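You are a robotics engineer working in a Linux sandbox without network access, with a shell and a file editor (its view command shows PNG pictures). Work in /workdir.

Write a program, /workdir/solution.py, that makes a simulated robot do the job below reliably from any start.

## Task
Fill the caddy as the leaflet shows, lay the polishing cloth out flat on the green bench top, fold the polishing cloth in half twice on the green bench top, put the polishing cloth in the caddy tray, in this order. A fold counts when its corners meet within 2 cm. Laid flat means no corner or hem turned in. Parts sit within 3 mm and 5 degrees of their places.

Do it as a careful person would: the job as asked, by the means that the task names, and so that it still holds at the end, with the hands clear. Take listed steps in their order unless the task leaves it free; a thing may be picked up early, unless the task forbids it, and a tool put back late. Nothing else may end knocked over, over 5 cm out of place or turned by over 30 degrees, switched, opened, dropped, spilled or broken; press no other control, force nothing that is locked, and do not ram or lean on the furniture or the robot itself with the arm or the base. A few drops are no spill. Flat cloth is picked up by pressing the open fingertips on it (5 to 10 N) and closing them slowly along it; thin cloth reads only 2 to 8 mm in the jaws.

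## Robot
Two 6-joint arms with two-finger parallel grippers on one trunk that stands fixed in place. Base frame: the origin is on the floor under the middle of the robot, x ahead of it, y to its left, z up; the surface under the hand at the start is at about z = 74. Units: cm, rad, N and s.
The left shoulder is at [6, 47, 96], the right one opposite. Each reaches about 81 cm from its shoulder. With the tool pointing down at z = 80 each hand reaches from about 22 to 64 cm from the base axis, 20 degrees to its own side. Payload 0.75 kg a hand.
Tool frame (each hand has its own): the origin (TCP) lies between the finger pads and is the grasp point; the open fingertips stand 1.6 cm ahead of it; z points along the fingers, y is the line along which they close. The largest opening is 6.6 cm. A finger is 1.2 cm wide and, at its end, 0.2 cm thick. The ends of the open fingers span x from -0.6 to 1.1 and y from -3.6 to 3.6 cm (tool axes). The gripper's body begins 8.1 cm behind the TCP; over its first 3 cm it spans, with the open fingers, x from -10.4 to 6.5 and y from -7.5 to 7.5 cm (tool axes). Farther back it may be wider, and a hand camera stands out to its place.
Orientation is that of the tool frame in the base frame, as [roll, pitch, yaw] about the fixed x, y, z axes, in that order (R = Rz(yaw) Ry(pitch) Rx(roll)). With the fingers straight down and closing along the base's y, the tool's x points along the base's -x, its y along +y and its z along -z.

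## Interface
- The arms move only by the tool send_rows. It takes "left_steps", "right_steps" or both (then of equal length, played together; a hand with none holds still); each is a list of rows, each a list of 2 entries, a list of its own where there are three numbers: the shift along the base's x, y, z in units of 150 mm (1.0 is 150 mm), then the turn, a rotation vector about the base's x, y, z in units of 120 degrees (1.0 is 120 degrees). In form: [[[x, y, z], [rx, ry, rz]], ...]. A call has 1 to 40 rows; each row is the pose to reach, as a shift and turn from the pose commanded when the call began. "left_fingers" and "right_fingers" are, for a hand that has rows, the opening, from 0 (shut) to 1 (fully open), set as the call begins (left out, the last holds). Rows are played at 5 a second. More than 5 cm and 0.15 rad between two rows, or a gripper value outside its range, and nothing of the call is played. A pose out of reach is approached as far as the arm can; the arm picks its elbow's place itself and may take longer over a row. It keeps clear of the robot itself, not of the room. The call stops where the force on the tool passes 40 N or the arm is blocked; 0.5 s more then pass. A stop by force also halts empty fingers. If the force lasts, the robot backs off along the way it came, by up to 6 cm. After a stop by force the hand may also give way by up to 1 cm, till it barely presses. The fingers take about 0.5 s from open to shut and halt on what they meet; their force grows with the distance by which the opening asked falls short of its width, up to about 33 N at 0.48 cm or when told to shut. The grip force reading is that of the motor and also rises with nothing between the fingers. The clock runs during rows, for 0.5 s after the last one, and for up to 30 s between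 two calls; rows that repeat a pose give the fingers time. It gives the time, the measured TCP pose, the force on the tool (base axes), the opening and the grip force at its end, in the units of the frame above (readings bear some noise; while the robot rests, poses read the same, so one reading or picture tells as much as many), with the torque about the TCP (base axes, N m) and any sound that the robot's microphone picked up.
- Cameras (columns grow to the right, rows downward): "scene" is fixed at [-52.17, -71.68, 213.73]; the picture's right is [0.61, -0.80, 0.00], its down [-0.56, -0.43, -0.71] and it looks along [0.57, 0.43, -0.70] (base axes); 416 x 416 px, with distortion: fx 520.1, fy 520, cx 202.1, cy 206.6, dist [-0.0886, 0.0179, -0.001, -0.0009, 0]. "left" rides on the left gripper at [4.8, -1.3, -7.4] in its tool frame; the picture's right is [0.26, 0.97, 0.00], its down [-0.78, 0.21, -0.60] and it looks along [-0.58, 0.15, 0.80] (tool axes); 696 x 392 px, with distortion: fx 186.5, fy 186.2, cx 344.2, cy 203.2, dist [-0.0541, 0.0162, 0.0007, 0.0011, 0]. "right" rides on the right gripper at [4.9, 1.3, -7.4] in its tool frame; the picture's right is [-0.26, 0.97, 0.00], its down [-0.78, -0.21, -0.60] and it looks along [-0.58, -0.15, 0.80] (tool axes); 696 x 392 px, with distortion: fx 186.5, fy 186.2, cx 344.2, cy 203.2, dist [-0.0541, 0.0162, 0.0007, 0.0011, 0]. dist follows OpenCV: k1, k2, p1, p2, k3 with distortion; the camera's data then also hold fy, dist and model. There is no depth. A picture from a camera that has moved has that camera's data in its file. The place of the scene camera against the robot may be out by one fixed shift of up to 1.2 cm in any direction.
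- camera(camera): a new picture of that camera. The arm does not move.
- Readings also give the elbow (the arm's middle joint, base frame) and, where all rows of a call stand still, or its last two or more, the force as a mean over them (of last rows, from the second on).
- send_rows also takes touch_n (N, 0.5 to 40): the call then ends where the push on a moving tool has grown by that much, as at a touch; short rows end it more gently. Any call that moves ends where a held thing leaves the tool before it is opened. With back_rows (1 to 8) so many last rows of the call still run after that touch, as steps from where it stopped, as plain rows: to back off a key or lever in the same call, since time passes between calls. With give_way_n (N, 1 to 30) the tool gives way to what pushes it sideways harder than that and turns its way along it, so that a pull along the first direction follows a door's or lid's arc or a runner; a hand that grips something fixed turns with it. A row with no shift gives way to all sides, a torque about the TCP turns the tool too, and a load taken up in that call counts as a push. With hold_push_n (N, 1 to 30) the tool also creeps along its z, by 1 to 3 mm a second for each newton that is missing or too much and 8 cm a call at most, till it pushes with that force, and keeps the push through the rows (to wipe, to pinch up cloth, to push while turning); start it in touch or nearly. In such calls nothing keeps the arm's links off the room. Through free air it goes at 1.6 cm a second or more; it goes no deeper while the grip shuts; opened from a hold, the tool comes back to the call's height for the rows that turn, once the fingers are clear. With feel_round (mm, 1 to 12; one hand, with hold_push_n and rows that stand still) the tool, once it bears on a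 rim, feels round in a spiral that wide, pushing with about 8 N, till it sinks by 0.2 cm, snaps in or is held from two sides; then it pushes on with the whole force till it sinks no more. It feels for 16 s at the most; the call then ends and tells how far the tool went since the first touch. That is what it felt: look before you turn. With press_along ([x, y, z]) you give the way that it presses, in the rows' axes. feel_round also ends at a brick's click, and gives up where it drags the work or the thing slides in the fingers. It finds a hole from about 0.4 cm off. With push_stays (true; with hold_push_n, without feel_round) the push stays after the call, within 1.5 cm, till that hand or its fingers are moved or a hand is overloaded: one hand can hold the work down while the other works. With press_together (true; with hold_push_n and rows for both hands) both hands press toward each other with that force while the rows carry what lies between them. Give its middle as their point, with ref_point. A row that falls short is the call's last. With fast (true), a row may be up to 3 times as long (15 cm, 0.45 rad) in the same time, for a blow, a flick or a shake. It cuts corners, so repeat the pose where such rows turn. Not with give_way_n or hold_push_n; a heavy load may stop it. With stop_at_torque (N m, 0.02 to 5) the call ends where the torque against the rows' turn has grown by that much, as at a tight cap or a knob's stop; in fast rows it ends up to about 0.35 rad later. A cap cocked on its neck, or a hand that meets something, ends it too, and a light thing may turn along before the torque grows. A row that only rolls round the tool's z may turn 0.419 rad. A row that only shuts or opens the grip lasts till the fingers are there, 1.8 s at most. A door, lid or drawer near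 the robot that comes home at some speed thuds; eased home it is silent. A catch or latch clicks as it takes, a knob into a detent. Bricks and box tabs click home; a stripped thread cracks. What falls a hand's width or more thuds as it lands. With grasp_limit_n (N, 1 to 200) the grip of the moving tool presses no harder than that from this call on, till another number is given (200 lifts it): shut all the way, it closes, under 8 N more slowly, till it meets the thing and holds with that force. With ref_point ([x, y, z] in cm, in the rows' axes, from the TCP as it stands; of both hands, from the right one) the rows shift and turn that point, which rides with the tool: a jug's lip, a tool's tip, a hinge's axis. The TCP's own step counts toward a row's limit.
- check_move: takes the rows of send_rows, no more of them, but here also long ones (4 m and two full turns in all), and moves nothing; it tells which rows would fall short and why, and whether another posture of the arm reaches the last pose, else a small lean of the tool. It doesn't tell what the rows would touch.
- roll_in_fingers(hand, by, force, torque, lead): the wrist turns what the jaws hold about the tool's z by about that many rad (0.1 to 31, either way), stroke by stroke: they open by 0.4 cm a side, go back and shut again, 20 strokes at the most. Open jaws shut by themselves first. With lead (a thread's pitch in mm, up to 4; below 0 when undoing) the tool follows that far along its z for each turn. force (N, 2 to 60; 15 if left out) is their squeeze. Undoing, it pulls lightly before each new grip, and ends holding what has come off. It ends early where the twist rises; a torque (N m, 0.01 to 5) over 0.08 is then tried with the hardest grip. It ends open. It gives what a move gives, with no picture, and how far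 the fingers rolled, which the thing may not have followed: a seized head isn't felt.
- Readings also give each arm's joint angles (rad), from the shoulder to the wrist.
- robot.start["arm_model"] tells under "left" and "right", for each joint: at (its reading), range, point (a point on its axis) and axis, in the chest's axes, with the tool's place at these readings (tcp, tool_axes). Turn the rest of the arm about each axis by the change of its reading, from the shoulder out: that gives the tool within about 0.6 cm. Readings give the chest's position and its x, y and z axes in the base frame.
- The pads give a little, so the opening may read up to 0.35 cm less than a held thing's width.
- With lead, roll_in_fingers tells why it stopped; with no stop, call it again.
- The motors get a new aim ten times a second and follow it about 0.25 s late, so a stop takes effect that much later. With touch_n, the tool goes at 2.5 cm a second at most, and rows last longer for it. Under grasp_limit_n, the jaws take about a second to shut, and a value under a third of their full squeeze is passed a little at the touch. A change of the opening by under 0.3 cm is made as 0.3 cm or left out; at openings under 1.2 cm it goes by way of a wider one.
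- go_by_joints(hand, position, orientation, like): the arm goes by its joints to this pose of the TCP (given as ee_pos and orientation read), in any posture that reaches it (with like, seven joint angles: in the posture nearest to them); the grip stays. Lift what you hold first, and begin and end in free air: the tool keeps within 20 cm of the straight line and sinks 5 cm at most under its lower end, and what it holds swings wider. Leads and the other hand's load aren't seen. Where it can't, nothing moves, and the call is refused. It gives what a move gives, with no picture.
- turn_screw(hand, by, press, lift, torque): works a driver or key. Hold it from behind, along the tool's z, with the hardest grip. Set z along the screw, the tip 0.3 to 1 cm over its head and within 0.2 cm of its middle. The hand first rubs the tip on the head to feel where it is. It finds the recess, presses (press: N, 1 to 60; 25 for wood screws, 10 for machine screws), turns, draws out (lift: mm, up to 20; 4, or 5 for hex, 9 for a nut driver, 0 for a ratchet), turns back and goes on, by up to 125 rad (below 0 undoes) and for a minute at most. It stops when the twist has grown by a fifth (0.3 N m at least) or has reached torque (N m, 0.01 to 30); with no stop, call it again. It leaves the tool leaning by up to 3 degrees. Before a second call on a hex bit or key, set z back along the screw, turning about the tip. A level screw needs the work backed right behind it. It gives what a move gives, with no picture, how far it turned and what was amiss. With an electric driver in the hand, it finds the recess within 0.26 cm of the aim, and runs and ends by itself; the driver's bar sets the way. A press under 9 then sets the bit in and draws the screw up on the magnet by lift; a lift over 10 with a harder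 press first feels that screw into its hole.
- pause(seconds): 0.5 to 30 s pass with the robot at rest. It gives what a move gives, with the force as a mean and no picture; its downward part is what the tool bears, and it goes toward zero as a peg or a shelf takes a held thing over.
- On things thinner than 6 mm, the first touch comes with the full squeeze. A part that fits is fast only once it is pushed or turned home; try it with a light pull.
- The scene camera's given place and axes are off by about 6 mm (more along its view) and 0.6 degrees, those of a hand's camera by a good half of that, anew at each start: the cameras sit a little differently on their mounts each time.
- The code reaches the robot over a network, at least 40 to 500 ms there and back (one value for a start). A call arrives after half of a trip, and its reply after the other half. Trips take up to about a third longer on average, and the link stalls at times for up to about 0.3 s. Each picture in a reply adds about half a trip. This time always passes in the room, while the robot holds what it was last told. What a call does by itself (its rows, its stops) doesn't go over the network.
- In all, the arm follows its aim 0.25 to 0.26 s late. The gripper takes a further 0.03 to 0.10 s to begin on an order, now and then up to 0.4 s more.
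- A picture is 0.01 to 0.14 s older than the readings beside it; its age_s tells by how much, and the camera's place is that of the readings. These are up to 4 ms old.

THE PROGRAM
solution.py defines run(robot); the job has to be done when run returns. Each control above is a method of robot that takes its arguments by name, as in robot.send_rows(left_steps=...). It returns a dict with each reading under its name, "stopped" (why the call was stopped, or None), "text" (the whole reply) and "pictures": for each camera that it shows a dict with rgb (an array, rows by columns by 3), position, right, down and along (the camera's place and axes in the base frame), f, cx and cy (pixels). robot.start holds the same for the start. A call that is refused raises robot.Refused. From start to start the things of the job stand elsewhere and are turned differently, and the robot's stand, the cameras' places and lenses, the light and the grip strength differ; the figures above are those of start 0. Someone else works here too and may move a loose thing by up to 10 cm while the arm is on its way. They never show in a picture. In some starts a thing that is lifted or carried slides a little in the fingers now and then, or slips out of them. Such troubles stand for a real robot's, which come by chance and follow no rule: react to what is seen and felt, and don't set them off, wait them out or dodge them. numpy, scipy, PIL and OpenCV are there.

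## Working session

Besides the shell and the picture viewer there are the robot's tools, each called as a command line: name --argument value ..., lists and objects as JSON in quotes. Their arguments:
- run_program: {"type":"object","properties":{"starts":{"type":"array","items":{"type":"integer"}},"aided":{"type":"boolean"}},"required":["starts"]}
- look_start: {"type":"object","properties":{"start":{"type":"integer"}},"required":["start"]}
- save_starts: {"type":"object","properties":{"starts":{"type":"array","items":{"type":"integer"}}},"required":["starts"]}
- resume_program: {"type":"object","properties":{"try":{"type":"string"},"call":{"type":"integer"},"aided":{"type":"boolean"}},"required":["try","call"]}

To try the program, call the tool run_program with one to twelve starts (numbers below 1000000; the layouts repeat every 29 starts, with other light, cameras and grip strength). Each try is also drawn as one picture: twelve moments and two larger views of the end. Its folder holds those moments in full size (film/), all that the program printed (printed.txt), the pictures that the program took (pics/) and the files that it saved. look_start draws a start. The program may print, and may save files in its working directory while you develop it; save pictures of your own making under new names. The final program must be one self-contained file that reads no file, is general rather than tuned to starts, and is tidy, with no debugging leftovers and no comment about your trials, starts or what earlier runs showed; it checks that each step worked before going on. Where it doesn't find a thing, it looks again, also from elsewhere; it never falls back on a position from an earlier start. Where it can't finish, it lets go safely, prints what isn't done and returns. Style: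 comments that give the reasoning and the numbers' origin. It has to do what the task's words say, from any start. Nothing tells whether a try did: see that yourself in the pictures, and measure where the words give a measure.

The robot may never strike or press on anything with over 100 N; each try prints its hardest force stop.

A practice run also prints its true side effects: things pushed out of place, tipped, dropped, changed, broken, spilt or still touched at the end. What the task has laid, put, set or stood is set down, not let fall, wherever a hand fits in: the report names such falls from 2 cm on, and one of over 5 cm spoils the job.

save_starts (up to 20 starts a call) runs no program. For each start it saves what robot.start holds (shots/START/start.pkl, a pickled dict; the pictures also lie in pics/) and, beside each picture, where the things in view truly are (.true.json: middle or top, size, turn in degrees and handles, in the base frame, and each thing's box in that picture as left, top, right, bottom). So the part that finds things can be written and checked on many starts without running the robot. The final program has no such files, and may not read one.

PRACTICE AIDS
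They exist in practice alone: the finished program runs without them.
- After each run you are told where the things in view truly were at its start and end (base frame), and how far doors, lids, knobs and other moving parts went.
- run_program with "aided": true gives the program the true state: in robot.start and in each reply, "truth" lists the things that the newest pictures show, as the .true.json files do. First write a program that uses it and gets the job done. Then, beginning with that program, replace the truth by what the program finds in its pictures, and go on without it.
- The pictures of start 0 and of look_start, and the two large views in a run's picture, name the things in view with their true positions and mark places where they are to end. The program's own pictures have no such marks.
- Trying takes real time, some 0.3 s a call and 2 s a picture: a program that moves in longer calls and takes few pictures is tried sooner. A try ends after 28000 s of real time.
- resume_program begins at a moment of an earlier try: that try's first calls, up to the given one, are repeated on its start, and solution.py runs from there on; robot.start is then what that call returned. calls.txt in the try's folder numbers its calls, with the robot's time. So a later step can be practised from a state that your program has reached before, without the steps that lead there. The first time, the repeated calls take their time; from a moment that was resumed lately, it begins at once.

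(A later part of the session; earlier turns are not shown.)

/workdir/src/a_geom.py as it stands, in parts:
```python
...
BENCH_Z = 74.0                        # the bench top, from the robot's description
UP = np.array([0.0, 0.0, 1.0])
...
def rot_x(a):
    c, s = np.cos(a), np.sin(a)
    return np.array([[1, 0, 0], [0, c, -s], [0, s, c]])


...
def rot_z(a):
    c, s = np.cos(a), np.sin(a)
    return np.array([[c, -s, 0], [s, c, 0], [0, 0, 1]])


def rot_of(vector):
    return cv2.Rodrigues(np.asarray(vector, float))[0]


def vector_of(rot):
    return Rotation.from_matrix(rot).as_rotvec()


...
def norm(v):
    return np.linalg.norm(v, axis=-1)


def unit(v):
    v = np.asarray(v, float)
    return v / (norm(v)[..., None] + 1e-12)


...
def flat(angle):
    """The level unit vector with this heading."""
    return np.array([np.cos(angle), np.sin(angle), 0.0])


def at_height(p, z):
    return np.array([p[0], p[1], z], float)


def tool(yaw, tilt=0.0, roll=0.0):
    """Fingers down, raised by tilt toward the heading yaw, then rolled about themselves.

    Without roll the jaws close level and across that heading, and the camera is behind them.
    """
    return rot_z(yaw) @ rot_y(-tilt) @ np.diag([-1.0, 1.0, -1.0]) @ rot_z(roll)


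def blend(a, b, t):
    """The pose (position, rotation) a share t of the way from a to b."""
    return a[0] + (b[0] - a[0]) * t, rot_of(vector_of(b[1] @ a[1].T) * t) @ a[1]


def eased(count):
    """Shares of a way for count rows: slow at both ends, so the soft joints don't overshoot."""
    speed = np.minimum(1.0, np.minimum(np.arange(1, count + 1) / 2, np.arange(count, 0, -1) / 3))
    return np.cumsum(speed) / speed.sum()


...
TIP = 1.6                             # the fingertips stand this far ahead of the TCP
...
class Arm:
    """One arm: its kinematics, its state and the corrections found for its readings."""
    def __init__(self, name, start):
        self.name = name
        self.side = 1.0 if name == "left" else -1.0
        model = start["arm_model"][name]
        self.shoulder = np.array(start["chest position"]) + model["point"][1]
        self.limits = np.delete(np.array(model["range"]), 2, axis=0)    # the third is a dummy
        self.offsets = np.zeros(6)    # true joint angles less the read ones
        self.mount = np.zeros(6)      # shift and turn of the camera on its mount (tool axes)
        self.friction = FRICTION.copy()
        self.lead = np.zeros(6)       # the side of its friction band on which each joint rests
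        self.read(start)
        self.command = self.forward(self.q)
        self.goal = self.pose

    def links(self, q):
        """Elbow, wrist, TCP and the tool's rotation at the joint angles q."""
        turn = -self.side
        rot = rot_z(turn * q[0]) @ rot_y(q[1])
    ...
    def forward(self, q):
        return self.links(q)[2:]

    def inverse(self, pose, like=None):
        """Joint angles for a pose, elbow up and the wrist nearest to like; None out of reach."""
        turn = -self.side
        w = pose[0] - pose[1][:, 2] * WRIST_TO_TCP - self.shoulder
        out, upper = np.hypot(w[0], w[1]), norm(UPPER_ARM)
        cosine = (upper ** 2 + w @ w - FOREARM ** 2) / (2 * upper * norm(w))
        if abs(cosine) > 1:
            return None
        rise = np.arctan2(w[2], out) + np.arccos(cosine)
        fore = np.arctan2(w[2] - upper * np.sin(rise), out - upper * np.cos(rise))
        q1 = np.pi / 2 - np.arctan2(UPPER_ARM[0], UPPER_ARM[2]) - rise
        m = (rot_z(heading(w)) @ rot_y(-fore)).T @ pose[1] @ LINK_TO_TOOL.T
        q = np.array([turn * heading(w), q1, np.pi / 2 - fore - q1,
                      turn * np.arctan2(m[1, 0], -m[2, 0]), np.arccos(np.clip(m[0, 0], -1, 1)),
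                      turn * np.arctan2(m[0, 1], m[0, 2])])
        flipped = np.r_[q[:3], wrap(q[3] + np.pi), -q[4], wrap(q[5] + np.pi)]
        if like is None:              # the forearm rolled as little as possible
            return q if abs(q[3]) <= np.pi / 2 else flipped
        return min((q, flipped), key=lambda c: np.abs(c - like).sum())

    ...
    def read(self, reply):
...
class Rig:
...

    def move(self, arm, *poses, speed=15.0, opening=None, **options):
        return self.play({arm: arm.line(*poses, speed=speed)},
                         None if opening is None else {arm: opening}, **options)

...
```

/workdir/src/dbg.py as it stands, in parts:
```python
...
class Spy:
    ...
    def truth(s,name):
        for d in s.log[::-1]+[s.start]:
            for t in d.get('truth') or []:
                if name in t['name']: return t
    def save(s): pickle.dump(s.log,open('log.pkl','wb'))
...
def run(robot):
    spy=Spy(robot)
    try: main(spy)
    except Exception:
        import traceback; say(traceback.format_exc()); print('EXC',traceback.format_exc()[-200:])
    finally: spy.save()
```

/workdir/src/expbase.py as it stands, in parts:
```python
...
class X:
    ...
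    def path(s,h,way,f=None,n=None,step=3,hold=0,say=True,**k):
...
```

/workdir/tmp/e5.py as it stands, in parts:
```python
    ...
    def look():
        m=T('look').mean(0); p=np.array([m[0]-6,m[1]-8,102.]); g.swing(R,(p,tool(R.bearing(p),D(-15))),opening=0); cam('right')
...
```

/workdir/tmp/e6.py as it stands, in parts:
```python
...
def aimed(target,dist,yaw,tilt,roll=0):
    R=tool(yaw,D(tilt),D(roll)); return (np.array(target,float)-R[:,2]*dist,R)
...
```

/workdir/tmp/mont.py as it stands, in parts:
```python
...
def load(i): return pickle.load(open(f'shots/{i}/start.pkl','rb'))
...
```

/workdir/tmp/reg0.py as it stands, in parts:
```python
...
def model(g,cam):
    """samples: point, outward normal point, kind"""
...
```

View /workdir/tmp/v.png

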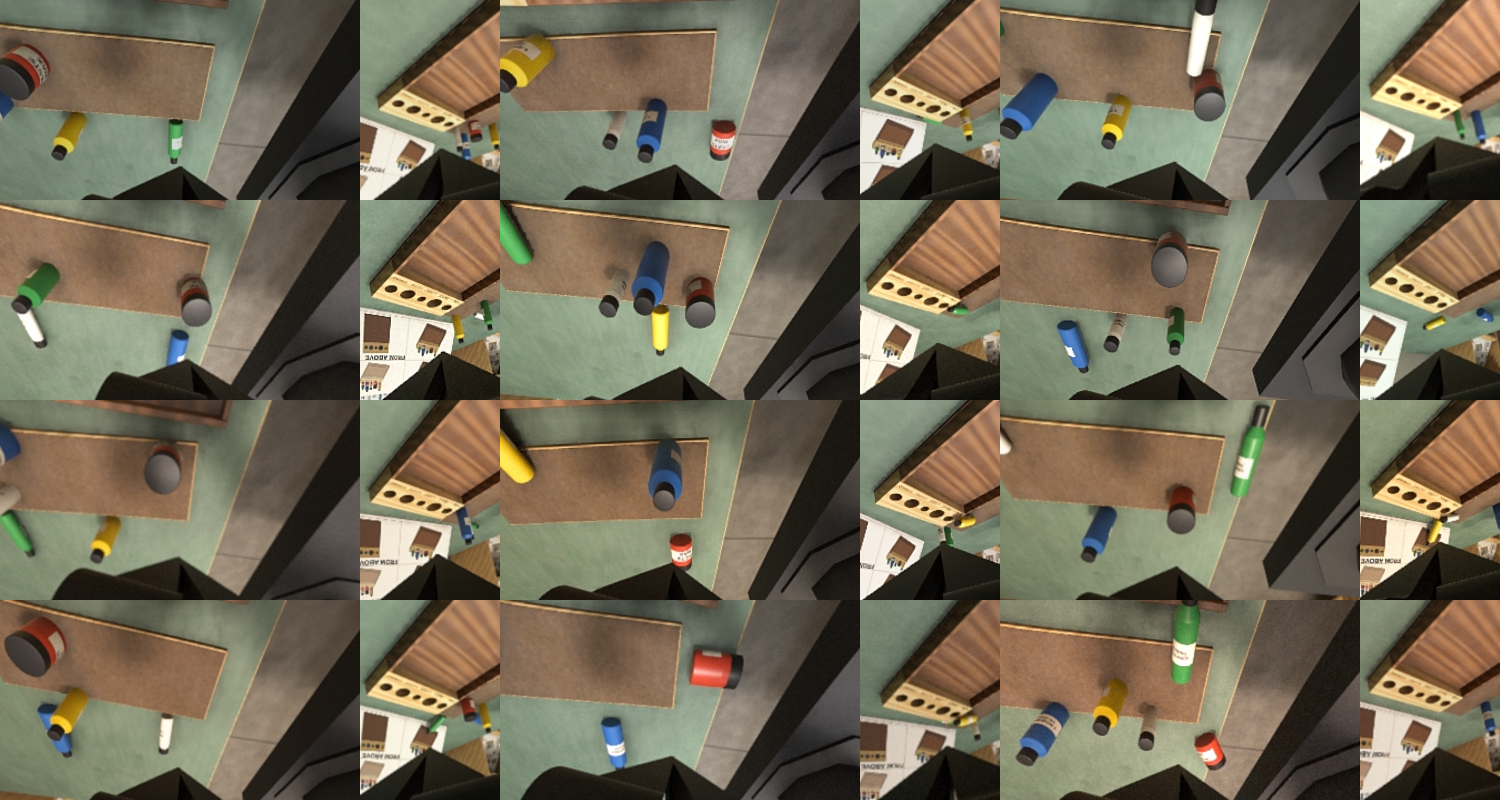

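```bash
cd /workdir && python3 - <<'E'
s=open('src/a_geom.py').read()
s=s.replace('''        self.command = self.forward(self.q)
        self.goal = self.pose

''','''        self.command = self.forward(self.q)
        self.goal = self.pose
        (p, rot), (eye, axes) = self.pose, given_pose(start["pictures"][name])
        self.eye = (rot.T @ (eye - p), rot.T @ axes)      # the camera's given place on the tool

''')
s=s.replace('''    def inverse(self, pose, like=None):''','''    def camera(self, q):
        """The true pose of the hand's camera at the joint readings q."""
        p, rot = self.forward(q + self.offsets)
        return p + rot @ (self.eye[0] + self.mount[:3]), rot @ rot_of(self.mount[3:]) @ self.eye[1]

    def inverse(self, pose, like=None):''')
s=s.replace('''def eased(count):''','''def given_pose(picture):
    """A camera's position and axes (right, down, along) as its picture gives them."""
    axes = np.array([picture["right"], picture["down"], picture["along"]], float).T
    return np.array(picture["position"], float), Rotation.from_matrix(axes).as_matrix()


def eased(count):''')
s=s.replace('''    def move(self, arm''','''    def look(self, arm=None):
        """A new picture from an arm's camera, or from the scene camera."""
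        name = arm.name if arm else "scene"
        return View(self.robot.camera(camera=name)["pictures"][name], arm)

    def move(self, arm''')
s=s.replace('''def blend(a, b, t):''','''def aimed(target, distance, yaw, tilt, roll=0.0):
    """The tool pose that points at the target, which the camera then sees clear of the fingers."""
    rot = tool(yaw, np.radians(tilt), np.radians(roll))
    return np.asarray(target, float) - rot[:, 2] * distance, rot


def blend(a, b, t):''')
open('src/a_geom.py','w').write(s)
E
cat > src/b_view.py <<'E'


# ---------------------------------------------------------------- pictures

def finger_hull(grow=0.0):
    """Corners of one finger in tool axes, with y measured outward from its inner face.

    A wedge with a round hump on the camera's side, triangulated from the hand cameras.
    """
    hump = [(2.0 + 0.9 * np.cos(a), y, -5.1 + 0.9 * np.sin(a))
            for a in np.radians([-40, 0, 30, 60, 90]) for y in (0.0, 2.5)]
    rest = [(x, y, TIP) for x in (-0.6, 1.0) for y in (0.0, 0.25)] + [
        (x, y, z) for x, z in ((-2.0, -5.6), (2.2, -6.6), (0.0, -7.5)) for y in (0.0, 2.6)]
    corners = np.array(hump + rest)
    return corners + grow * np.sign(corners - [0.2, 0.1, -3.0])


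class View:
    """One picture, and where its camera truly was as far as the calibration knows."""

    def __init__(self, picture, arm=None):
        self.rgb = np.asarray(picture["rgb"], np.float32)
        self.size = np.array(self.rgb.shape[1::-1])
        self.focal = np.array([picture["f"], picture.get("fy", picture["f"])], float)
        self.centre = np.array([picture["cx"], picture["cy"]], float)
        self.dist = np.array(picture.get("dist", np.zeros(5)), float)
        self.arm = arm
        self.pose = given_pose(picture)
        self.free = np.ones(self.rgb.shape[:2], np.float32)      # 0 where the fingers hide things
        if arm:
            self.q, self.width = arm.q.copy(), arm.width
            self.refresh()

    def refresh(self):
        """Take up the arm's present calibration."""
        self.pose = self.arm.camera(self.q)
        p, rot = self.arm.forward(self.q + self.arm.offsets)
        self.free[:] = 1
        for side in (1, -1):
            corners = p + ((finger_hull(0.12) + [0, self.width / 2, 0]) * [1, side, 1]) @ rot.T
            # Points along the edges too, as the corners next to the lens leave the picture.
            shares = np.linspace(0, 1, 12)[:, None, None, None]
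            pixels = self.project(corners * shares + corners[:, None] * (1 - shares), spread=20)
            pixels = pixels[pixels[..., 0] > -9e3]
            cv2.fillConvexPoly(self.free, cv2.convexHull(pixels.astype(np.int32)), 0)

    def project(self, points, pose=None, spread=6.0):
        """Pixels of points; far outside for those behind the camera or beyond its lens model."""
        p, rot = pose or self.pose
        c = (np.asarray(points, float) - p) @ rot
        x, y = np.moveaxis(c[..., :2] / np.maximum(c[..., 2:], 1e-3), -1, 0)
        r2 = x * x + y * y
        k1, k2, p1, p2, _ = self.dist
        gain = 1 + k1 * np.minimum(r2, 6) + k2 * np.minimum(r2, 6) ** 2
        pixels = np.stack([x * gain + 2 * p1 * x * y + p2 * (r2 + 2 * x * x),
                           y * gain + 2 * p2 * x * y + p1 * (r2 + 2 * y * y)], -1)
        pixels = pixels * self.focal + self.centre
        pixels[(r2 > spread) | (c[..., 2] < 0.3)] = -1e4
        return pixels

    def rays(self, pixels):
        pixels = np.asarray(pixels, float)
        lens = np.array([[self.focal[0], 0, self.centre[0]], [0, self.focal[1], self.centre[1]],
                         [0, 0, 1]])
        xy = cv2.undistortPointsIter(pixels.reshape(-1, 1, 2), lens, self.dist, None, None,
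                                     (3, 30, 1e-6)).reshape(-1, 2)
        return unit(np.c_[xy, np.ones(len(xy))] @ self.pose[1].T).reshape(*pixels.shape[:-1], 3)

    def on_level(self, pixels, z):
        """Where the pixels' rays meet the level z."""
        rays = self.rays(pixels)
        return self.pose[0] + rays * ((z - self.pose[0][2]) / np.minimum(rays[..., 2:], -1e-3))

    def colours(self):
        """Hue in degrees, saturation from 0 to 1 and value from 0 to 255."""
        return cv2.split(cv2.cvtColor(cv2.GaussianBlur(self.rgb, (0, 0), 0.7), cv2.COLOR_RGB2HSV))


def sample(image, pixels):
    """The image at these pixels, interpolated; 0 outside it."""
    flat_list = np.asarray(pixels, np.float32).reshape(-1, 2)
    padded = np.vstack([flat_list, np.zeros((-len(flat_list) % 256 or 256, 2), np.float32)])
    values = cv2.remap(image, padded.reshape(-1, 256, 2), None, cv2.INTER_LINEAR)
    tail = image.shape[2:]
    return values.reshape(-1, *tail)[:len(flat_list)].reshape(*np.shape(pixels)[:-1], *tail)


def grid(xs, ys, z):
    return np.stack(np.broadcast_arrays(xs[:, None], ys[None, :], z), -1)


def edge_normals(view, points, tangents, outward, pose=None):
    """Pixels of points on an outline, and the outward unit normals there in the picture."""
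    pixels = view.project(points, pose)
    along = unit(view.project(points + 0.05 * tangents, pose) - pixels)
    normals = np.c_[-along[:, 1], along[:, 0]]
    flip = np.sign(((view.project(points + 0.05 * outward, pose) - pixels) * normals).sum(1))
    return pixels, normals * flip[:, None]


def strongest_peak(strength, allowed, steps, reach):
    """For each row, the offset and height of the best peak within reach, nearer ones favoured."""
    peak = (strength >= np.roll(strength, 1, 1)) & (strength >= np.roll(strength, -1, 1))
    score = np.where(peak & allowed & (np.abs(steps) <= reach),
                     strength * np.exp(-0.5 * (steps / reach) ** 2), 0)
    rows, i = np.arange(len(score)), np.clip(score.argmax(1), 1, len(steps) - 2)
    before, at, after = (strength[rows, i + k] for k in (-1, 0, 1))
    fine = 0.5 * (before - after) / np.minimum(before - 2 * at + after, -1e-6)
    return steps[i] + np.clip(fine, -1, 1) * (steps[1] - steps[0]), score[rows, i]
E
cat > src/c_caddy.py <<'E'


# ---------------------------------------------------------------- the caddy

# The caddy's own frame: origin under its middle, x from the tray to the block with the holes.
# Its sizes were measured in the hand cameras' pictures.
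CADDY_HALF = np.array([15.0, 11.0])
CADDY_TOP, CADDY_FLOOR, CADDY_WALL = 3.2, 0.6, 0.7
BLOCK_X, HOLE_X, TRAY_X = 6.44, 10.72, -4.0
HOLES = {"oil": (8.62, 1.5), "wax": (3.85, 2.0), "lube": (-0.51, 1.1), "gloss": (-4.57, 1.7),
         "string": (-8.83, 1.3)}      # y and radius, left to right as in the leaflet
BLOOM = 0.37                          # px by which a bright edge spreads in the pictures


def caddy_pose(place):
    """The caddy's frame for its place (x, y, yaw)."""
    return at_height(place, BENCH_Z), rot_z(place[2])


def in_caddy(place, point):
    origin, rot = caddy_pose(place)
    return origin + np.asarray(point, float) @ rot.T


def match_caddy(views, near=None):
    """The rough place of the caddy from its colours seen from above, and how much of it matched.

    With near, only within 5 cm and 10 degrees of that place.
    """
    step = 0.5
    xs, ys = np.arange(10, 85, step), np.arange(-30, 75, step)
    votes = np.zeros((len(xs), len(ys), 3), np.float32)
    for view in views:
        hue, sat, val = view.colours()
        kinds = np.dstack([(hue > 33) & (hue < 62) & (sat > 0.2) & (sat < 0.72),      # pale block
                           (hue > 5) & (hue < 33) & (sat > 0.25),                     # dark wood
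                           (hue > 75) & (hue < 180) & (sat > 0.08)])                  # bench
        seen = view.free * (val > 35)
        votes += sample(((2.0 * kinds - 1) * seen[..., None]).astype(np.float32),
                        view.project(grid(xs, ys, BENCH_Z + 2.5)))
    cells = np.arange(-21, 21.1, step)
    best = (-np.inf, None)
    for yaw in np.radians(np.arange(-45, 46, 3)) if near is None else near[2] + np.radians(
            np.arange(-10, 11, 2)):
        x, y, _ = np.moveaxis(grid(cells, cells, 0.0) @ rot_z(yaw), -1, 0)
        outside = np.maximum(np.abs(x) - CADDY_HALF[0], np.abs(y) - CADDY_HALF[1])
        hole = np.any([np.hypot(x - HOLE_X, y - at) < r for at, r in HOLES.values()], axis=0)
        pattern = [2.0 * ((outside < 0) & (x > BLOCK_X) & ~hole), (outside < 0) & (x < BLOCK_X),
                   (outside > 0.5) & (outside < 2.5)]
        score = sum(cv2.filter2D(votes[..., k], -1, p.astype(np.float32),
                                 borderType=cv2.BORDER_CONSTANT) for k, p in enumerate(pattern))
        score /= sum(p.sum() for p in pattern)
        if near is not None:
            score[np.hypot(xs[:, None] - near[0], ys - near[1]) > 5] = -np.inf
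        i, j = np.unravel_index(score.argmax(), score.shape)
        if score[i, j] > best[0]:
            best = (score[i, j], np.array([xs[i], ys[j], yaw]))
    return best[1], best[0]


def caddy_edges(eye):
    """Points on the caddy's outlines as seen from eye: point, tangent, outward, kind.

    Kinds: 0 the block's top, 1 a hole, 2 the dark wood against the bench.
    """
    rows = []

    def line(a, b, outward, kind):
        a, b = np.array(a, float), np.array(b, float)
        count = int(norm(b - a))
        rows.extend((a + (b - a) * (k + 0.5) / count, unit(b - a), outward, kind)
                    for k in range(count))

    (x, y), top = CADDY_HALF, CADDY_TOP
    line([x, -y, top], [x, y, top], [1, 0, 0], 0)
    line([BLOCK_X, 1 - y, top], [BLOCK_X, y - 1, top], [-1, 0, 0], 0)
    for side in (1, -1):
        line([BLOCK_X, y * side, top], [x, y * side, top], [0, side, 0], 0)
        z = 0.0 if eye[1] * side > y else top - 0.06      # a wall's foot or its rim is outermost
        line([-x, y * side, z], [BLOCK_X, y * side, z], [0, side, 0], 2)
    z = 0.0 if eye[0] < -x else top - 0.06
    line([-x, -y, z], [-x, y, z], [-1, 0, 0], 2)
    for at, radius in HOLES.values():
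        rows.extend(([HOLE_X, at, top] + flat(a) * radius, flat(a + np.pi / 2), -flat(a), 1)
                    for a in np.arange(16) * np.pi / 8)
    return [np.array(column, float) for column in zip(*rows)]


def nudged(pose, change):
    return pose[0] + change[:3], rot_of(change[3:]) @ pose[1]


def register(view, place, reaches, spread, bottles=()):
    """The camera's pose in the caddy's frame, fitted to the caddy's edges in the picture.

    reaches are the search distances in px, round by round; spread is how far (cm, rad) the
    view's own pose may be off. Returns the pose, its covariance and how many edge points fit.
    """
    origin, rot = caddy_pose(place)
    first = (rot.T @ (view.pose[0] - origin), rot.T @ view.pose[1])
    scale, change = np.repeat(spread, 3), np.zeros(6)
    for reach in reaches:
        pose = nudged(first, change)
        points, tangents, outward, kind = caddy_edges(pose[0])
        pixels, normals = edge_normals(view, points, tangents, outward, pose)
        steps = np.arange(-reach - 3, reach + 3.1, 0.5)
        across = pixels[:, None] + normals[:, None] * steps[:, None]
        colour = sample(view.rgb, across)
        red, green, blue = np.moveaxis(colour, -1, 0)
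        wall = (kind == 2)[:, None]
        fall = -2 * gaussian_filter1d(np.where(wall, 2 * (red - green), red + green - blue),
                                      1.5, axis=1, order=1)
        pale = (red > green - 3) & (green > 0.72 * red) & (blue < 0.88 * green) & (red > 90)
        wood, bench = (red > green) & (red > 40), (green > red) & (green > 50)
        allowed = np.where(wall, np.roll(wood, 4, 1) & np.roll(bench, -4, 1), np.roll(pale, 4, 1))
        free = sample(view.free, across) > 0.99
        offset, strength = strongest_peak(
            fall, allowed & np.roll(free, 5, 1) & np.roll(free, -5, 1), steps, reach)
        # While the search is wide, a hole could be taken for its neighbour.
        use = (strength > 8) & ((kind != 1) | (reach < 7))
        for bottle in bottles:
            use &= ~bottle.hides(in_caddy(place, pose[0]), in_caddy(place, points), 0.3)
        found = pixels + normals * offset[:, None]

        def misfit(c):
            off = ((view.project(points[use], nudged(first, c)) - found[use]) * normals[use]).sum(1)
            return np.r_[off + BLOOM, 0.5 * c / scale]

        fit = least_squares(misfit, change, loss="cauchy", f_scale=max(0.4, reach / 5),
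                            x_scale=[1, 1, 1, 0.04, 0.04, 0.04], max_nfev=12)
        change = fit.x
    # Neighbouring edge points err alike, so each counts as no better than 0.5 px.
    return (nudged(first, change), 0.25 * np.linalg.inv(fit.jac.T @ fit.jac + 1e-6 * np.eye(6)),
            int((np.abs(fit.fun[:-6]) < 0.7).sum()))


class Calibration:
    """The arms' reading errors and the caddy's place, fitted together to views of the caddy.

    The readings come from the motors and are off by degrees, mostly at the wrist, and each
    camera sits some millimetres off on its mount; both stay the same during a job.
    """

    # What is expected, from the robot's description: joint offsets, then the camera's mount.
    EXPECTED = np.r_[np.radians([0.7, 1.0, 1.0, 2.5, 2.5, 2.5]), [0.3] * 3, [0.005] * 3]
    # What no fixed offset explains (play and sag), in cm and rad.
    UNEXPLAINED = np.diag(np.repeat([0.06, 0.002], 3) ** 2)

    def __init__(self, arms, place):
        self.arms, self.place, self.sights = arms, place, []

    def add(self, view):
        """Use one more view; False if the caddy doesn't show well enough in it."""
        known = sum(seen.arm is view.arm for seen, _, _ in self.sights) >= 2
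        if known:
            sight = register(view, self.place, (8, 5, 3, 2.5), (1.0, 0.03))
        else:
            rough = match_caddy([view], self.place)[0]
            sight = register(view, rough, (14, 10, 6, 4, 3, 2.5), (2.0, 0.1))
        if sight[2] < 70:
            return False
        weight = np.linalg.cholesky(np.linalg.inv(sight[1] + self.UNEXPLAINED)).T
        self.sights.append((view, sight[0], weight))
        self.solve()
        return True

    def misfit(self, values):
        self.place = values[:3]
        for arm, errors in zip(self.arms, values[3:].reshape(2, 12)):
            arm.offsets, arm.mount = errors[:6], errors[6:]
        origin, rot = caddy_pose(self.place)
        out = []
        for view, (p, axes), weight in self.sights:
            eye, eye_axes = view.arm.camera(view.q)
            out.append(weight @ np.r_[rot.T @ (eye - origin) - p, vector_of(rot.T @ eye_axes @ axes.T)])
        return np.r_[np.ravel(out), values[3:] / np.tile(self.EXPECTED, 2)]

    def solve(self):
        first = np.concatenate([self.place] + [np.r_[arm.offsets, arm.mount] for arm in self.arms])
        fit = least_squares(self.misfit, first, loss="soft_l1", f_scale=2.5,
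                            x_scale=np.r_[1, 1, 0.02, np.tile(self.EXPECTED, 2)], max_nfev=20)
        self.errors = norm(self.misfit(fit.x)[:-24].reshape(-1, 6)) / np.sqrt(6)
        for arm in self.arms:
            arm.goal = arm.pose
E
cat > tmp/dev.py <<'E'
import sys,pickle,json,glob,os,time
import numpy as np, cv2
from PIL import Image
np.set_printoptions(suppress=True,precision=2,linewidth=220)
for _f in sorted(glob.glob('/workdir/src/[a-z]_*.py')): exec(compile(open(_f).read(),_f,'exec'))
D=np.radians
def loadpic(f):
    d=json.load(open(f[:-4]+'.json')); d['rgb']=np.array(Image.open(f).convert('RGB')); return d
def show(ims,cols,f='/workdir/tmp/v.png'):
    ims=[np.clip(i,0,255).astype(np.uint8) for i in ims]
    H=max(i.shape[0] for i in ims); W=max(i.shape[1] for i in ims); rows=(len(ims)+cols-1)//cols
    G=np.zeros((rows*H,cols*W,3),np.uint8)
    for k,i in enumerate(ims):
        if i.ndim==2: i=np.dstack([i]*3)
        G[k//cols*H:k//cols*H+i.shape[0],k%cols*W:k%cols*W+i.shape[1]]=i
    Image.fromarray(G).save(f)
START0=pickle.load(open('/workdir/shots/0/start.pkl','rb'))
class Run:
    """a logged run: arms, and views with the joint angles taken from the picture's own pose"""
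    def __init__(s,d,from_pic=True):
        d=d if '/' in d else '/workdir/runs/'+d
        s.log=pickle.load(open(d+'/log.pkl','rb')); s.arms=[Arm(n,START0) for n in('left','right')]
        for a in s.arms: a.eye=(np.array([4.865,-1.295*a.side,-7.39]),a.eye[1])
        s.views=[]; F={c:[f for f in sorted(glob.glob(d+f'/pics/*_{c}.png')) if not os.path.basename(f).startswith('000_')] for c in('left','right','scene')}; last=None; s.truth={}
        s.first={c:loadpic(d+f'/pics/000_{c}.png') for c in F if os.path.exists(d+f'/pics/000_{c}.png')}
        for e in s.log:
            for t in e.get('truth') or []: s.truth[t['name']]=t
            if e['call']!='camera':
                if 'left_ee_pos' in e: last=e
                continue
            c=e['args']['camera']
            if not F[c]: continue
            f=F[c].pop(0); pic=loadpic(f); a={'left':s.arms[0],'right':s.arms[1]}.get(c)
            if a and last:
                a.read(last)
                if from_pic:
                    p,R=given_pose(pic); R=R@a.eye[1].T; a.q=a.inverse((p-R@a.eye[0],R),a.q)
            v=View(pic,a); v.name=c; v.file=f; v.n=e['n']; v.truth=dict(s.truth); s.views.append(v)
    def T(s,k): return next(t for n,t in s.truth.items() if k in n and 'goal' not in n)
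E
cat > tmp/c1.py <<'E'
import sys; sys.path.insert(0,'tmp')
from dev import *
out={}
for st in (58,61,62,65,66,67,68,72,74,76,79,81):
    r=Run(f'008_start{st}'); t=time.time(); cy=r.T('care caddy')['centre'][1]
    sc=View(r.first['scene']); pl,s=match_caddy([sc]); pl2,s2=match_caddy([sc,View(r.first['left']),View(r.first['right'])])
    C=Calibration(r.arms,pl2); ok=''
    for v in r.views:
        if v.arm: v.refresh(); ok+='+' if C.add(v) else '-'
    print(st,pl-[44.3,cy,0],round(s,2),pl2-[44.3,cy,0],round(s2,2),ok,'place',C.place-[44.3,cy,0],'err',C.errors.round(1),round(time.time()-t,1))
    for a in r.arms: print('     ',np.degrees(a.offsets),a.mount[:3],np.degrees(a.mount[3:]))
    out[st]=(C.place,[(a.offsets,a.mount) for a in r.arms])
pickle.dump(out,open('tmp/cal8.pkl','wb'))
E
python3 tmp/c1.py
```

```text
58 [-0.3 12.5  0. ] 0.36 [1.2 0.5 0. ] 1.35 +++++++---+++-+ place [-0.34 -0.5  -0.01] err [0.5 0.9 0.5 0.7 0.5 0.5 1.4 2.  0.8 0.6 0.9] 2.1
      [-0.15  0.06 -0.15  1.75  0.84 -0.91] [ 0.03 -0.11 -0.04] [-0.13 -0.07  0.02]
      [-0.97 -0.02  0.48  0.41  3.39 -3.78] [ 0.32  0.02 -0.48] [-0.32 -0.33 -0.04]
61 [ 2.2 -0.5  0. ] 0.82 [ 1.2 -1.   0. ] 1.45 ++++++----+++-+ place [ 0.25 -0.05 -0.01] err [0.3 0.3 0.4 0.7 0.5 0.4 1.  0.7 0.4 0.5] 1.9
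      [ 1.63 -0.   -0.04 -3.7  -1.11 -2.87] [ 0.12  0.14 -0.23] [0.03 0.06 0.02]
      [ 0.2  -0.22 -0.16 -1.52  1.38 -0.37] [-0.22  0.26  0.43] [ 0.11 -0.09 -0.03]
62 [-0.3 -0.5  0. ] 0.82 [-0.3 -1.5  0. ] 1.83 ++++++-----------+++-+----+ place [-0.27  0.08 -0.  ] err [0.5 0.3 0.4 0.4 0.5 0.4 0.6 0.6 0.3 0.5 0.8] 2.1
      [ 0.36  0.02  0.03 -1.52  1.11  1.55] [-0.02  0.18 -0.28] [-0.32 -0.12 -0.03]
      [ 0.45 -0.08  0.04 -1.1   0.5   2.19] [-0.47  0.   -0.12] [-0.18  0.04  0.02]
65 [ 2.7 -2.   0. ] 0.69 [ 3.2 -1.   0. ] 1.6 +++++++---+++-+ place [-0.53  0.14  0.01] err [0.6 1.3 0.8 0.5 0.7 0.6 1.1 1.1 0.7 0.7 0.8] 2.1
      [-2.08  0.3  -0.48  3.98  3.44  1.42] [-0.25 -0.39 -0.61] [ 0.17 -0.04  0.01]
      [ 0.5  -0.37  0.63 -0.29 -0.84  0.57] [ 0.32 -0.18  0.05] [-0.33 -0.28  0.03]
66 [-0.8 -2.   0. ] 0.85 [-0.3 -1.5  0. ] 1.96 ++++++----+++-+ place [-0.17  0.47  0.01] err [0.4 0.4 0.4 0.4 0.5 0.3 1.3 0.6 0.6 0.9] 1.9
      [ 0.02  0.1  -0.14 -1.97  1.7   1.14] [ 0.04 -0.13  0.11] [-0.15 -0.23 -0.01]
      [ 0.74  0.25 -0.18 -1.25 -0.7   0.8 ] [-0.1   0.07 -0.02] [-0.11 -0.29  0.  ]
67 [ 0.7 -0.5  0. ] 0.55 [ 0.7 -0.5  0. ] 1.54 +++++++---+++-+ place [-0.15  0.07 -0.  ] err [0.4 0.5 0.5 0.5 0.2 0.3 1.3 0.5 0.6 0.5 0.5] 2.1
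      [-0.41 -0.04  0.11  0.85  0.57  0.78] [ 0.02  0.04 -0.09] [-0.18 -0.08 -0.01]
      [-0.43 -1.04  1.29  1.58 -0.79 -4.03] [ 0.48  0.07 -0.37] [-0.17 -0.14 -0.04]
68 [ 0.7 12.5  0. ] 0.27 [0.2 0.5 0. ] 0.59 ++++++----+++-+ place [ 0.38 -0.47 -0.01] err [0.4 0.4 0.3 0.4 0.6 0.4 0.6 0.9 0.3 1. ] 1.9
      [-0.27 -0.5   0.91  2.55 -2.97  1.38] [-0.33  0.11 -0.34] [ 0.   -0.27 -0.02]
      [-0.24 -0.45  0.5  -0.99  0.66  1.68] [0.22 0.07 0.8 ] [-0.58 -0.55  0.02]
72 [0.7 0.  0. ] 0.56 [1.2 0.  0. ] 1.28 ++++++----+++-+ place [-0.3  -0.27 -0.01] err [0.2 0.4 0.2 0.2 0.3 0.5 1.  0.8 0.5 0.5] 2.1
      [ 0.13 -0.1   0.2   0.77 -0.13 -5.86] [-0.04  0.39 -0.02] [ 0.02 -0.24  0.03]
      [ 0.15 -0.28  0.15 -1.    2.59 -1.43] [-0.07 -0.11  0.23] [ 0.02  0.01 -0.01]
74 [ 1.2 -3.5  0. ] 0.79 [ 0.7 -3.   0. ] 1.59 ++++++----+++-+ place [-0.13  0.33  0.  ] err [0.6 0.4 0.4 0.5 1.  0.6 0.5 0.4 0.5 0.7] 2.0
      [ 0.71 -0.37  0.66 -2.66 -0.1   0.89] [ 0.15  0.02 -0.22] [-0.42  0.09 -0.02]
      [-0.53 -0.49  0.73  2.   -0.08 -1.15] [-0.04 -0.05 -0.1 ] [-0.16 -0.39 -0.01]
76 [-0.8 12.   0. ] 0.29 [-0.8 -1.5  0. ] 0.97 +++++++---+++-+ place [-0.16  0.42  0.01] err [0.8 0.7 0.5 1.2 1.2 0.7 1.7 0.5 0.9 0.3 0.6] 2.3
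      [-0.01  0.22 -0.05 -2.05  0.97  2.49] [ 0.41 -0.1  -0.64] [-0.09 -0.27 -0.03]
      [ 1.   -0.44  0.3  -1.49 -1.02  1.57] [ 0.23  0.6  -0.19] [-0.17 -0.16 -0.01]
79 [ 3.2 -3.   0. ] 0.34 [ 2.7 -0.5  0. ] 1.34 +++++++---+++-+ place [-0.76 -0.31 -0.  ] err [0.5 0.8 0.8 0.5 0.6 0.6 1.4 1.4 0.6 0.5 1.2] 2.2
      [-1.33  0.04 -0.22  3.82  2.68  1.95] [-0.27  0.48 -0.2 ] [ 0.04 -0.24 -0.05]
      [-0.81 -0.67  0.78  1.72  2.13  0.6 ] [ 0.06 -0.39  0.12] [-0.04 -0.61  0.04]
81 [ 0.2 -1.   0. ] 0.69 [ 0.7 -0.5  0. ] 1.16 +++++++---+++-+ place [ 0.14 -0.04  0.01] err [0.4 0.7 0.7 0.3 0.3 0.5 1.  0.9 0.7 0.5 0.9] 2.1
      [-0.98  0.24 -0.38  1.89  0.76  0.02] [-0.19  0.06  0.21] [-0.11 -0.03 -0.  ]
      [-0.07 -0.29  0.45  0.26 -1.24  0.27] [0.08 0.1  0.08] [-0.1  -0.35 -0.  ]
```

```bash
cd /workdir && cat > tmp/c2.py <<'E'
import sys; sys.path.insert(0,'tmp')
from dev import *
CAL=pickle.load(open('tmp/cal8.pkl','rb'))
def load(st):
    r=Run(f'008_start{st}'); r.place=CAL[st][0]
    for a,(o,m) in zip(r.arms,CAL[st][1]): a.offsets,a.mount=o,m
    for v in r.views:
        if v.arm: v.refresh()
    return r
if __name__=='__main__':
  ims=[]
  for st in CAL:
    r=load(st); o=[]
    for a in r.arms:
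        V=[v for v in r.views if v.arm is a and v.width<.1]; im=np.max([v.rgb.max(-1) for v in V],0); v=V[0]
        p,R=a.forward(v.q+a.offsets); u=v.project((p+R@[1.0,0,1.6])[None])[0]
        x0,y0=int(u[0])-20,int(u[1])-20; c=im[y0:y0+40,x0:x0+40]; c=cv2.resize(c,None,fx=4,fy=4,interpolation=cv2.INTER_CUBIC)
        d=c<(np.median(c[:20])+np.median(c[-20:,60:100]))/2; ys,xs=np.nonzero(d); top=ys.min(); ap=np.array([xs[ys<top+3].mean(),top])/4-.375+[x0,y0]
        ray=R.T@v.rays(ap); e=R.T@(v.pose[0]-p); o.append((e+ray*(1.6-e[2])/ray[2])[:2])
        c=np.dstack([c]*3); cv2.drawMarker(c,tuple(((u-[x0,y0]+.375)*4).astype(int)),(255,0,0)); ims.append(c)
    print(st,o)
  v=r.views[5]; w=[x for x in load(62).views if x.name=='left'][-1]
  show(ims,8); show([np.where(x.free[...,None]>0,x.rgb,x.rgb*.5+[0,60,90]) for x in (v,w)],2,'tmp/w.png')
E
python3 tmp/c2.py
```

```text
58 [array([ 0.83, -0.01]), array([0.88, 0.82])]
61 [array([ 0.88, -0.06]), array([0.97, 0.18])]
62 [array([ 0.84, -0.01]), array([ 1.49, -0.65])]
65 [array([ 0.79, -0.  ]), array([ 2.3 , -0.55])]
66 [array([ 0.84, -0.01]), array([0.77, 0.73])]
67 [array([0.84, 0.01]), array([2.09, 0.19])]
68 [array([ 0.72, -0.11]), array([0.83, 0.71])]
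72 [array([ 1.48, -0.32]), array([0.97, 0.09])]
74 [array([ 0.84, -0.01]), array([ 1.73, -0.73])]
76 [array([ 1.42, -0.41]), array([1.9, 0.4])]
79 [array([ 0.83, -0.01]), array([ 1.04, -0.87])]
81 [array([ 0.8 , -0.02]), array([1.9 , 0.84])]
```

View /workdir/tmp/w.png

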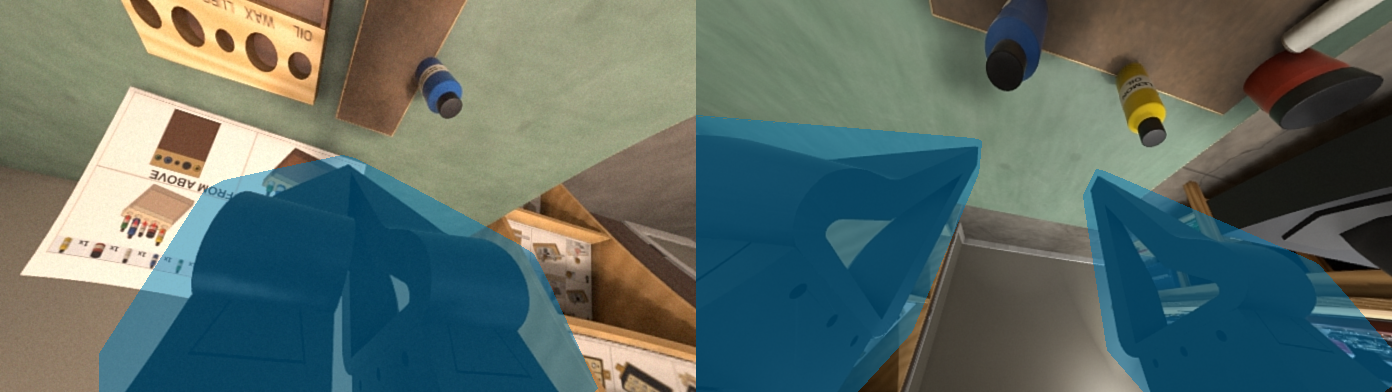

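View /workdir/tmp/v.png

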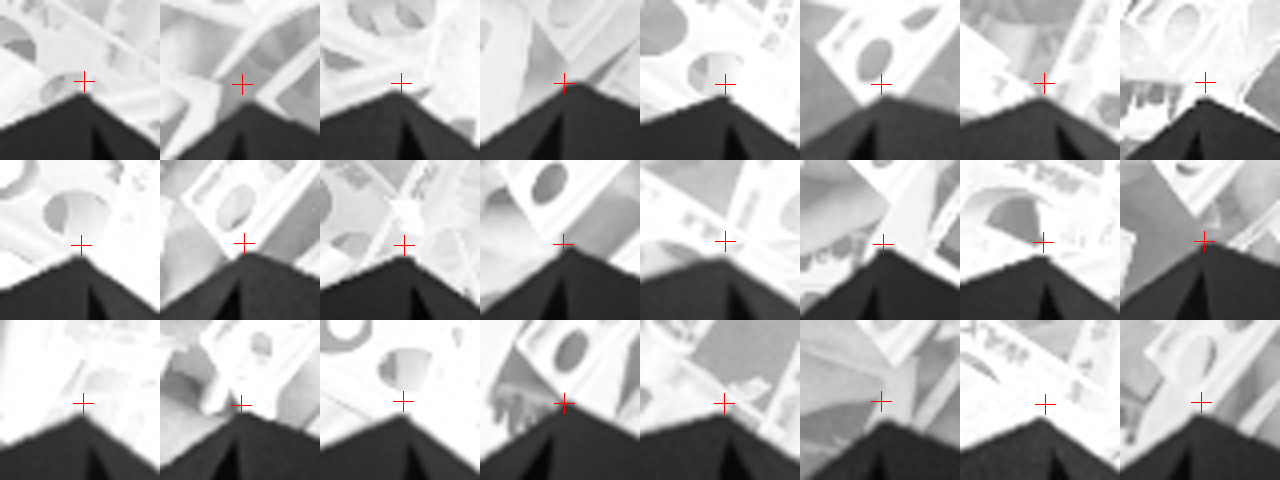

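```bash
cd /workdir && sed -i 's/for x in (-0.6, 1.0) for y in (0.0, 0.25)/for x in (-0.6, 0.9) for y in (0.0, 0.25)/' src/b_view.py
cat > tmp/b1.py <<'E'
import sys; sys.path.insert(0,'tmp')
from c2 import *
KEY=dict(oil='oil',wax='wax',lube='lubricant',gloss='gloss',string='cleaner')
def true_axis(r,k):
    t=r.T(KEY[k]); c=np.array(t['centre']); cy=r.T('care caddy')['centre'][1]
    c=in_caddy(r.place,c-[44.3,cy,74]); ax=rot_z(D(t['yaw'])+r.place[2])@rot_x(D(t['tilt']))@UP
    return c,ax,t
if __name__=='__main__':
  R={st:load(st) for st in CAL}; ims=[]
  for k in KEY:
    cand=[]
    for st,r in R.items():
        c,ax,t=true_axis(r,k)
        if t['tilt']!=90: continue
        for v in r.views:
            if v.name!='left': continue
            d=c-v.pose[0]; u=v.project(np.array([c+ax*6,c-ax*6,c]))
            if sample(v.free,u).min()>.9: cand.append((norm(d)*(1+3*abs(unit(d)@ax)**2),st,v,c,ax))
    cand.sort(key=lambda c:c[0]); used=set(); n=0
    for _,st,v,c,ax in cand:
        if st in used and n<2 and len({x[1] for x in cand})>2: continue
        used.add(st); e=unit(np.cross(ax,c-v.pose[0])); s=np.arange(-6.5,6.5,1/36); w=np.arange(-2.5,2.5,1/36)
        im=sample(v.rgb,v.project(c+w[:,None,None]*e+s[None,:,None]*ax)).copy()
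        for x in range(-6,7): im[-12:,int((x+6.5)*36)]=255; im[:12,int((x+6.5)*36)]=255
        for y in range(-2,3): im[int((y+2.5)*36),:10]=255;im[int((y+2.5)*36),-10:]=255
        ims.append(im); n+=1
        if n==3: break
  show(ims,3)
E
python3 tmp/b1.py
```

```text
(no output)
```

View /workdir/tmp/v.png

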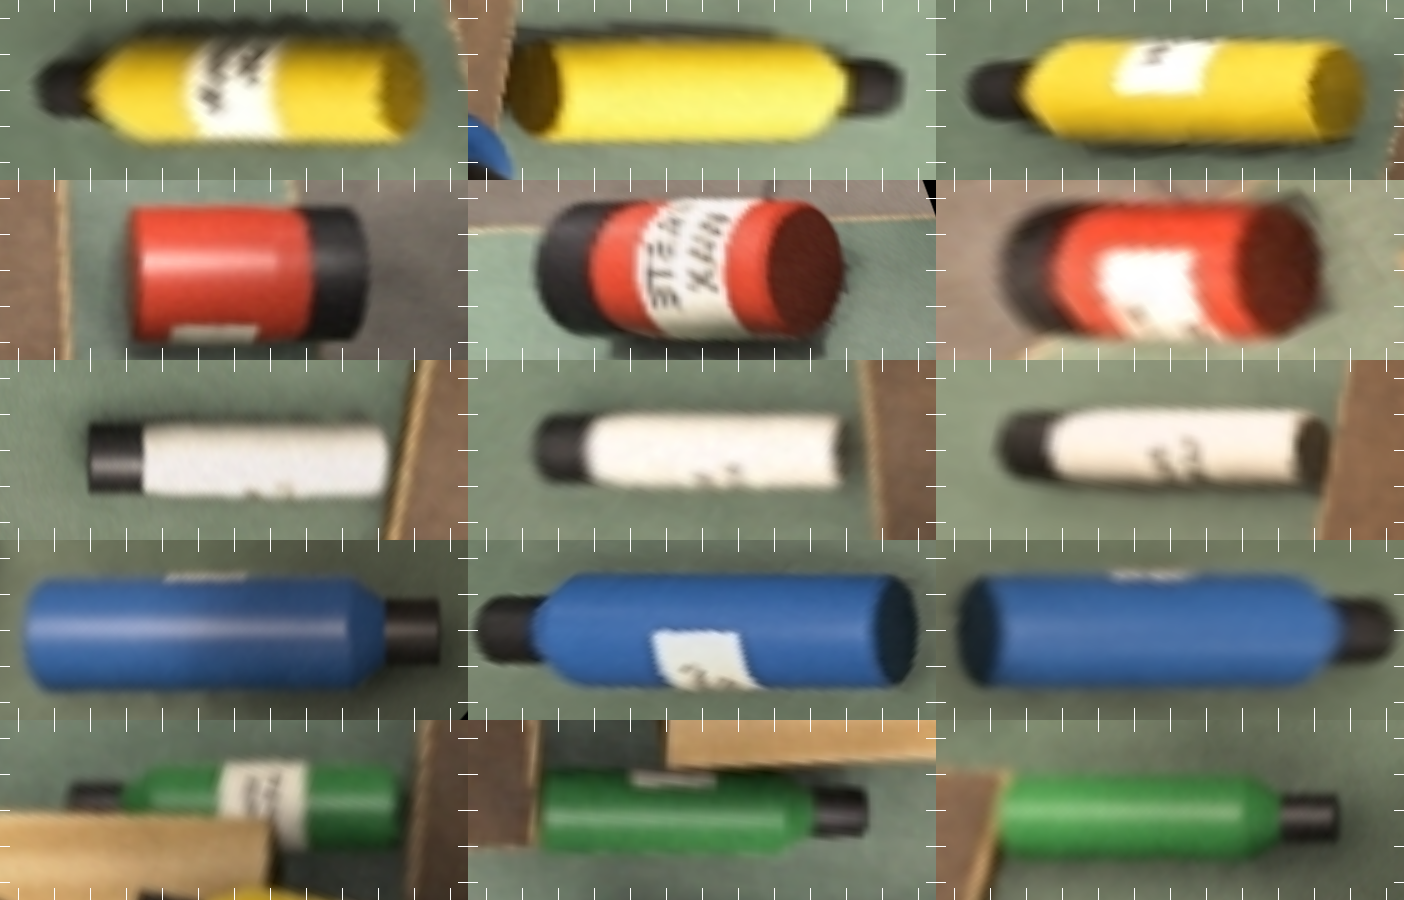

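```bash
cd /workdir && cat > tmp/b2.py <<'E'
import sys; sys.path.insert(0,'tmp')
from b1 import *
S={}
def put(k,v,P):
    u=v.project(P); ok=sample(v.free,u)>.99
    if ok.any(): S.setdefault(k,[]).append(np.stack([sample(c,u[ok]) for c in v.hsv],-1))
for st in CAL:
    r=load(st); cy=r.place[1]
    b=r.T('board'); bc=np.array(b['centre'])+[r.place[0]-44.3,cy-r.T('care caddy')['centre'][1],.6]
    for v in r.views:
        if v.name!='left': continue
        v.hsv=[c.copy() for c in v.colours()]; v.hsv[0]=np.where(v.hsv[0]>330,v.hsv[0]-360,v.hsv[0]).astype(np.float32)
        for k in KEY:
            c,ax,t=true_axis(r,k)
            if 0<t['tilt']<90: continue
            rad,L=t['size'][0]/2,t['size'][2]; d=unit(v.pose[0]-c); e=unit(np.cross(ax,d)); n=np.cross(e,ax)
            if abs(d@ax)>.9: continue
            ring=np.array([e*np.sin(a)+n*np.cos(a) for a in(-.6,0,.6)])*rad
            put(k+('S' if t['tilt']==0 else 'L'),v,np.vstack([c+ax*s+ring for s in ((-L*.35,-L*.25,L*.18) if t['tilt']==0 else (-L*.18,L*.18))]))
            if t['tilt']==0: put('captop',v,(c+ax*L/2)[None]); put('capside',v,(c+ax*(L/2-.8)+n*(rad if k in('wax','lube') else rad*.55))[None])
        put('board',v,bc+np.random.uniform(-1,1,(20,3))*[14,4,0]); put('bench',v,[45,cy+38,74]+np.random.uniform(-1,1,(20,3))*[14,4,0]); put('tray',v,[40,cy,74.6]+np.random.uniform(-1,1,(20,3))*[8,8,0]); put('block',v,[58.5,cy,77.2]+np.random.uniform(-1,1,(20,3))*[.3,9,0])
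        put('leaflet',v,[76,cy,85]+np.random.uniform(-1,1,(20,3))*[2,10,3])
for k in sorted(S):
    a=np.vstack(S[k]); p=np.percentile(a,[5,20,50,80,95],axis=0); print(f'{k:8s}',len(a),p[:,0].round(),p[:,1],p[:,2].round())
E
python3 tmp/b2.py
```

```text
bench    952 [ 68.  80.  97. 113. 118.] [0.13 0.14 0.16 0.2  0.22] [ 92. 139. 153. 166. 182.]
block    1138 [33. 35. 38. 42. 52.] [0.3  0.36 0.42 0.49 0.53] [174. 216. 241. 253. 255.]
board    1593 [24. 26. 28. 29. 58.] [0.27 0.36 0.4  0.45 0.55] [ 72. 108. 136. 152. 163.]
capside  181 [20. 27. 33. 42. 80.] [0.1  0.26 0.36 0.48 0.61] [22. 26. 31. 37. 41.]
captop   177 [ 8. 19. 23. 29. 33.] [0.04 0.05 0.1  0.18 0.21] [47. 62. 71. 84. 99.]
glossL   112 [194. 214. 214. 216. 219.] [0.24 0.36 0.59 0.63 0.66] [106. 141. 173. 200. 223.]
glossS   391 [208. 213. 216. 220. 226.] [0.25 0.38 0.49 0.58 0.64] [ 45.  56.  70.  89. 106.]
leaflet  803 [28. 32. 37. 46. 59.] [0.05 0.08 0.13 0.21 0.47] [125. 180. 232. 254. 255.]
lubeL    66 [29. 35. 42. 56. 67.] [0.   0.01 0.07 0.15 0.22] [178. 230. 251. 255. 255.]
lubeS    394 [29. 32. 35. 39. 49.] [0.16 0.21 0.27 0.33 0.45] [ 78.  95. 120. 151. 182.]
oilL     70 [46. 47. 51. 57. 60.] [0.21 0.39 0.64 0.82 0.86] [176. 209. 241. 253. 255.]
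oilS     409 [39. 41. 44. 46. 49.] [0.7  0.8  0.87 0.9  0.93] [ 80.  93. 118. 149. 171.]
stringL  163 [ 35.  48. 117. 121. 126.] [0.06 0.18 0.42 0.49 0.53] [ 97. 130. 170. 216. 244.]
stringS  177 [ 84.  96. 107. 114. 121.] [0.41 0.5  0.53 0.56 0.59] [46. 55. 67. 87. 99.]
tray     1297 [21. 23. 24. 25. 26.] [0.37 0.42 0.47 0.52 0.56] [103. 132. 159. 180. 197.]
waxL     95 [ 7.  8. 10. 33. 46.] [0.04 0.11 0.63 0.74 0.79] [145. 189. 220. 241. 254.]
waxS     398 [10. 10. 13. 23. 35.] [0.28 0.44 0.75 0.82 0.88] [ 50.  68.  90. 113. 142.]
```

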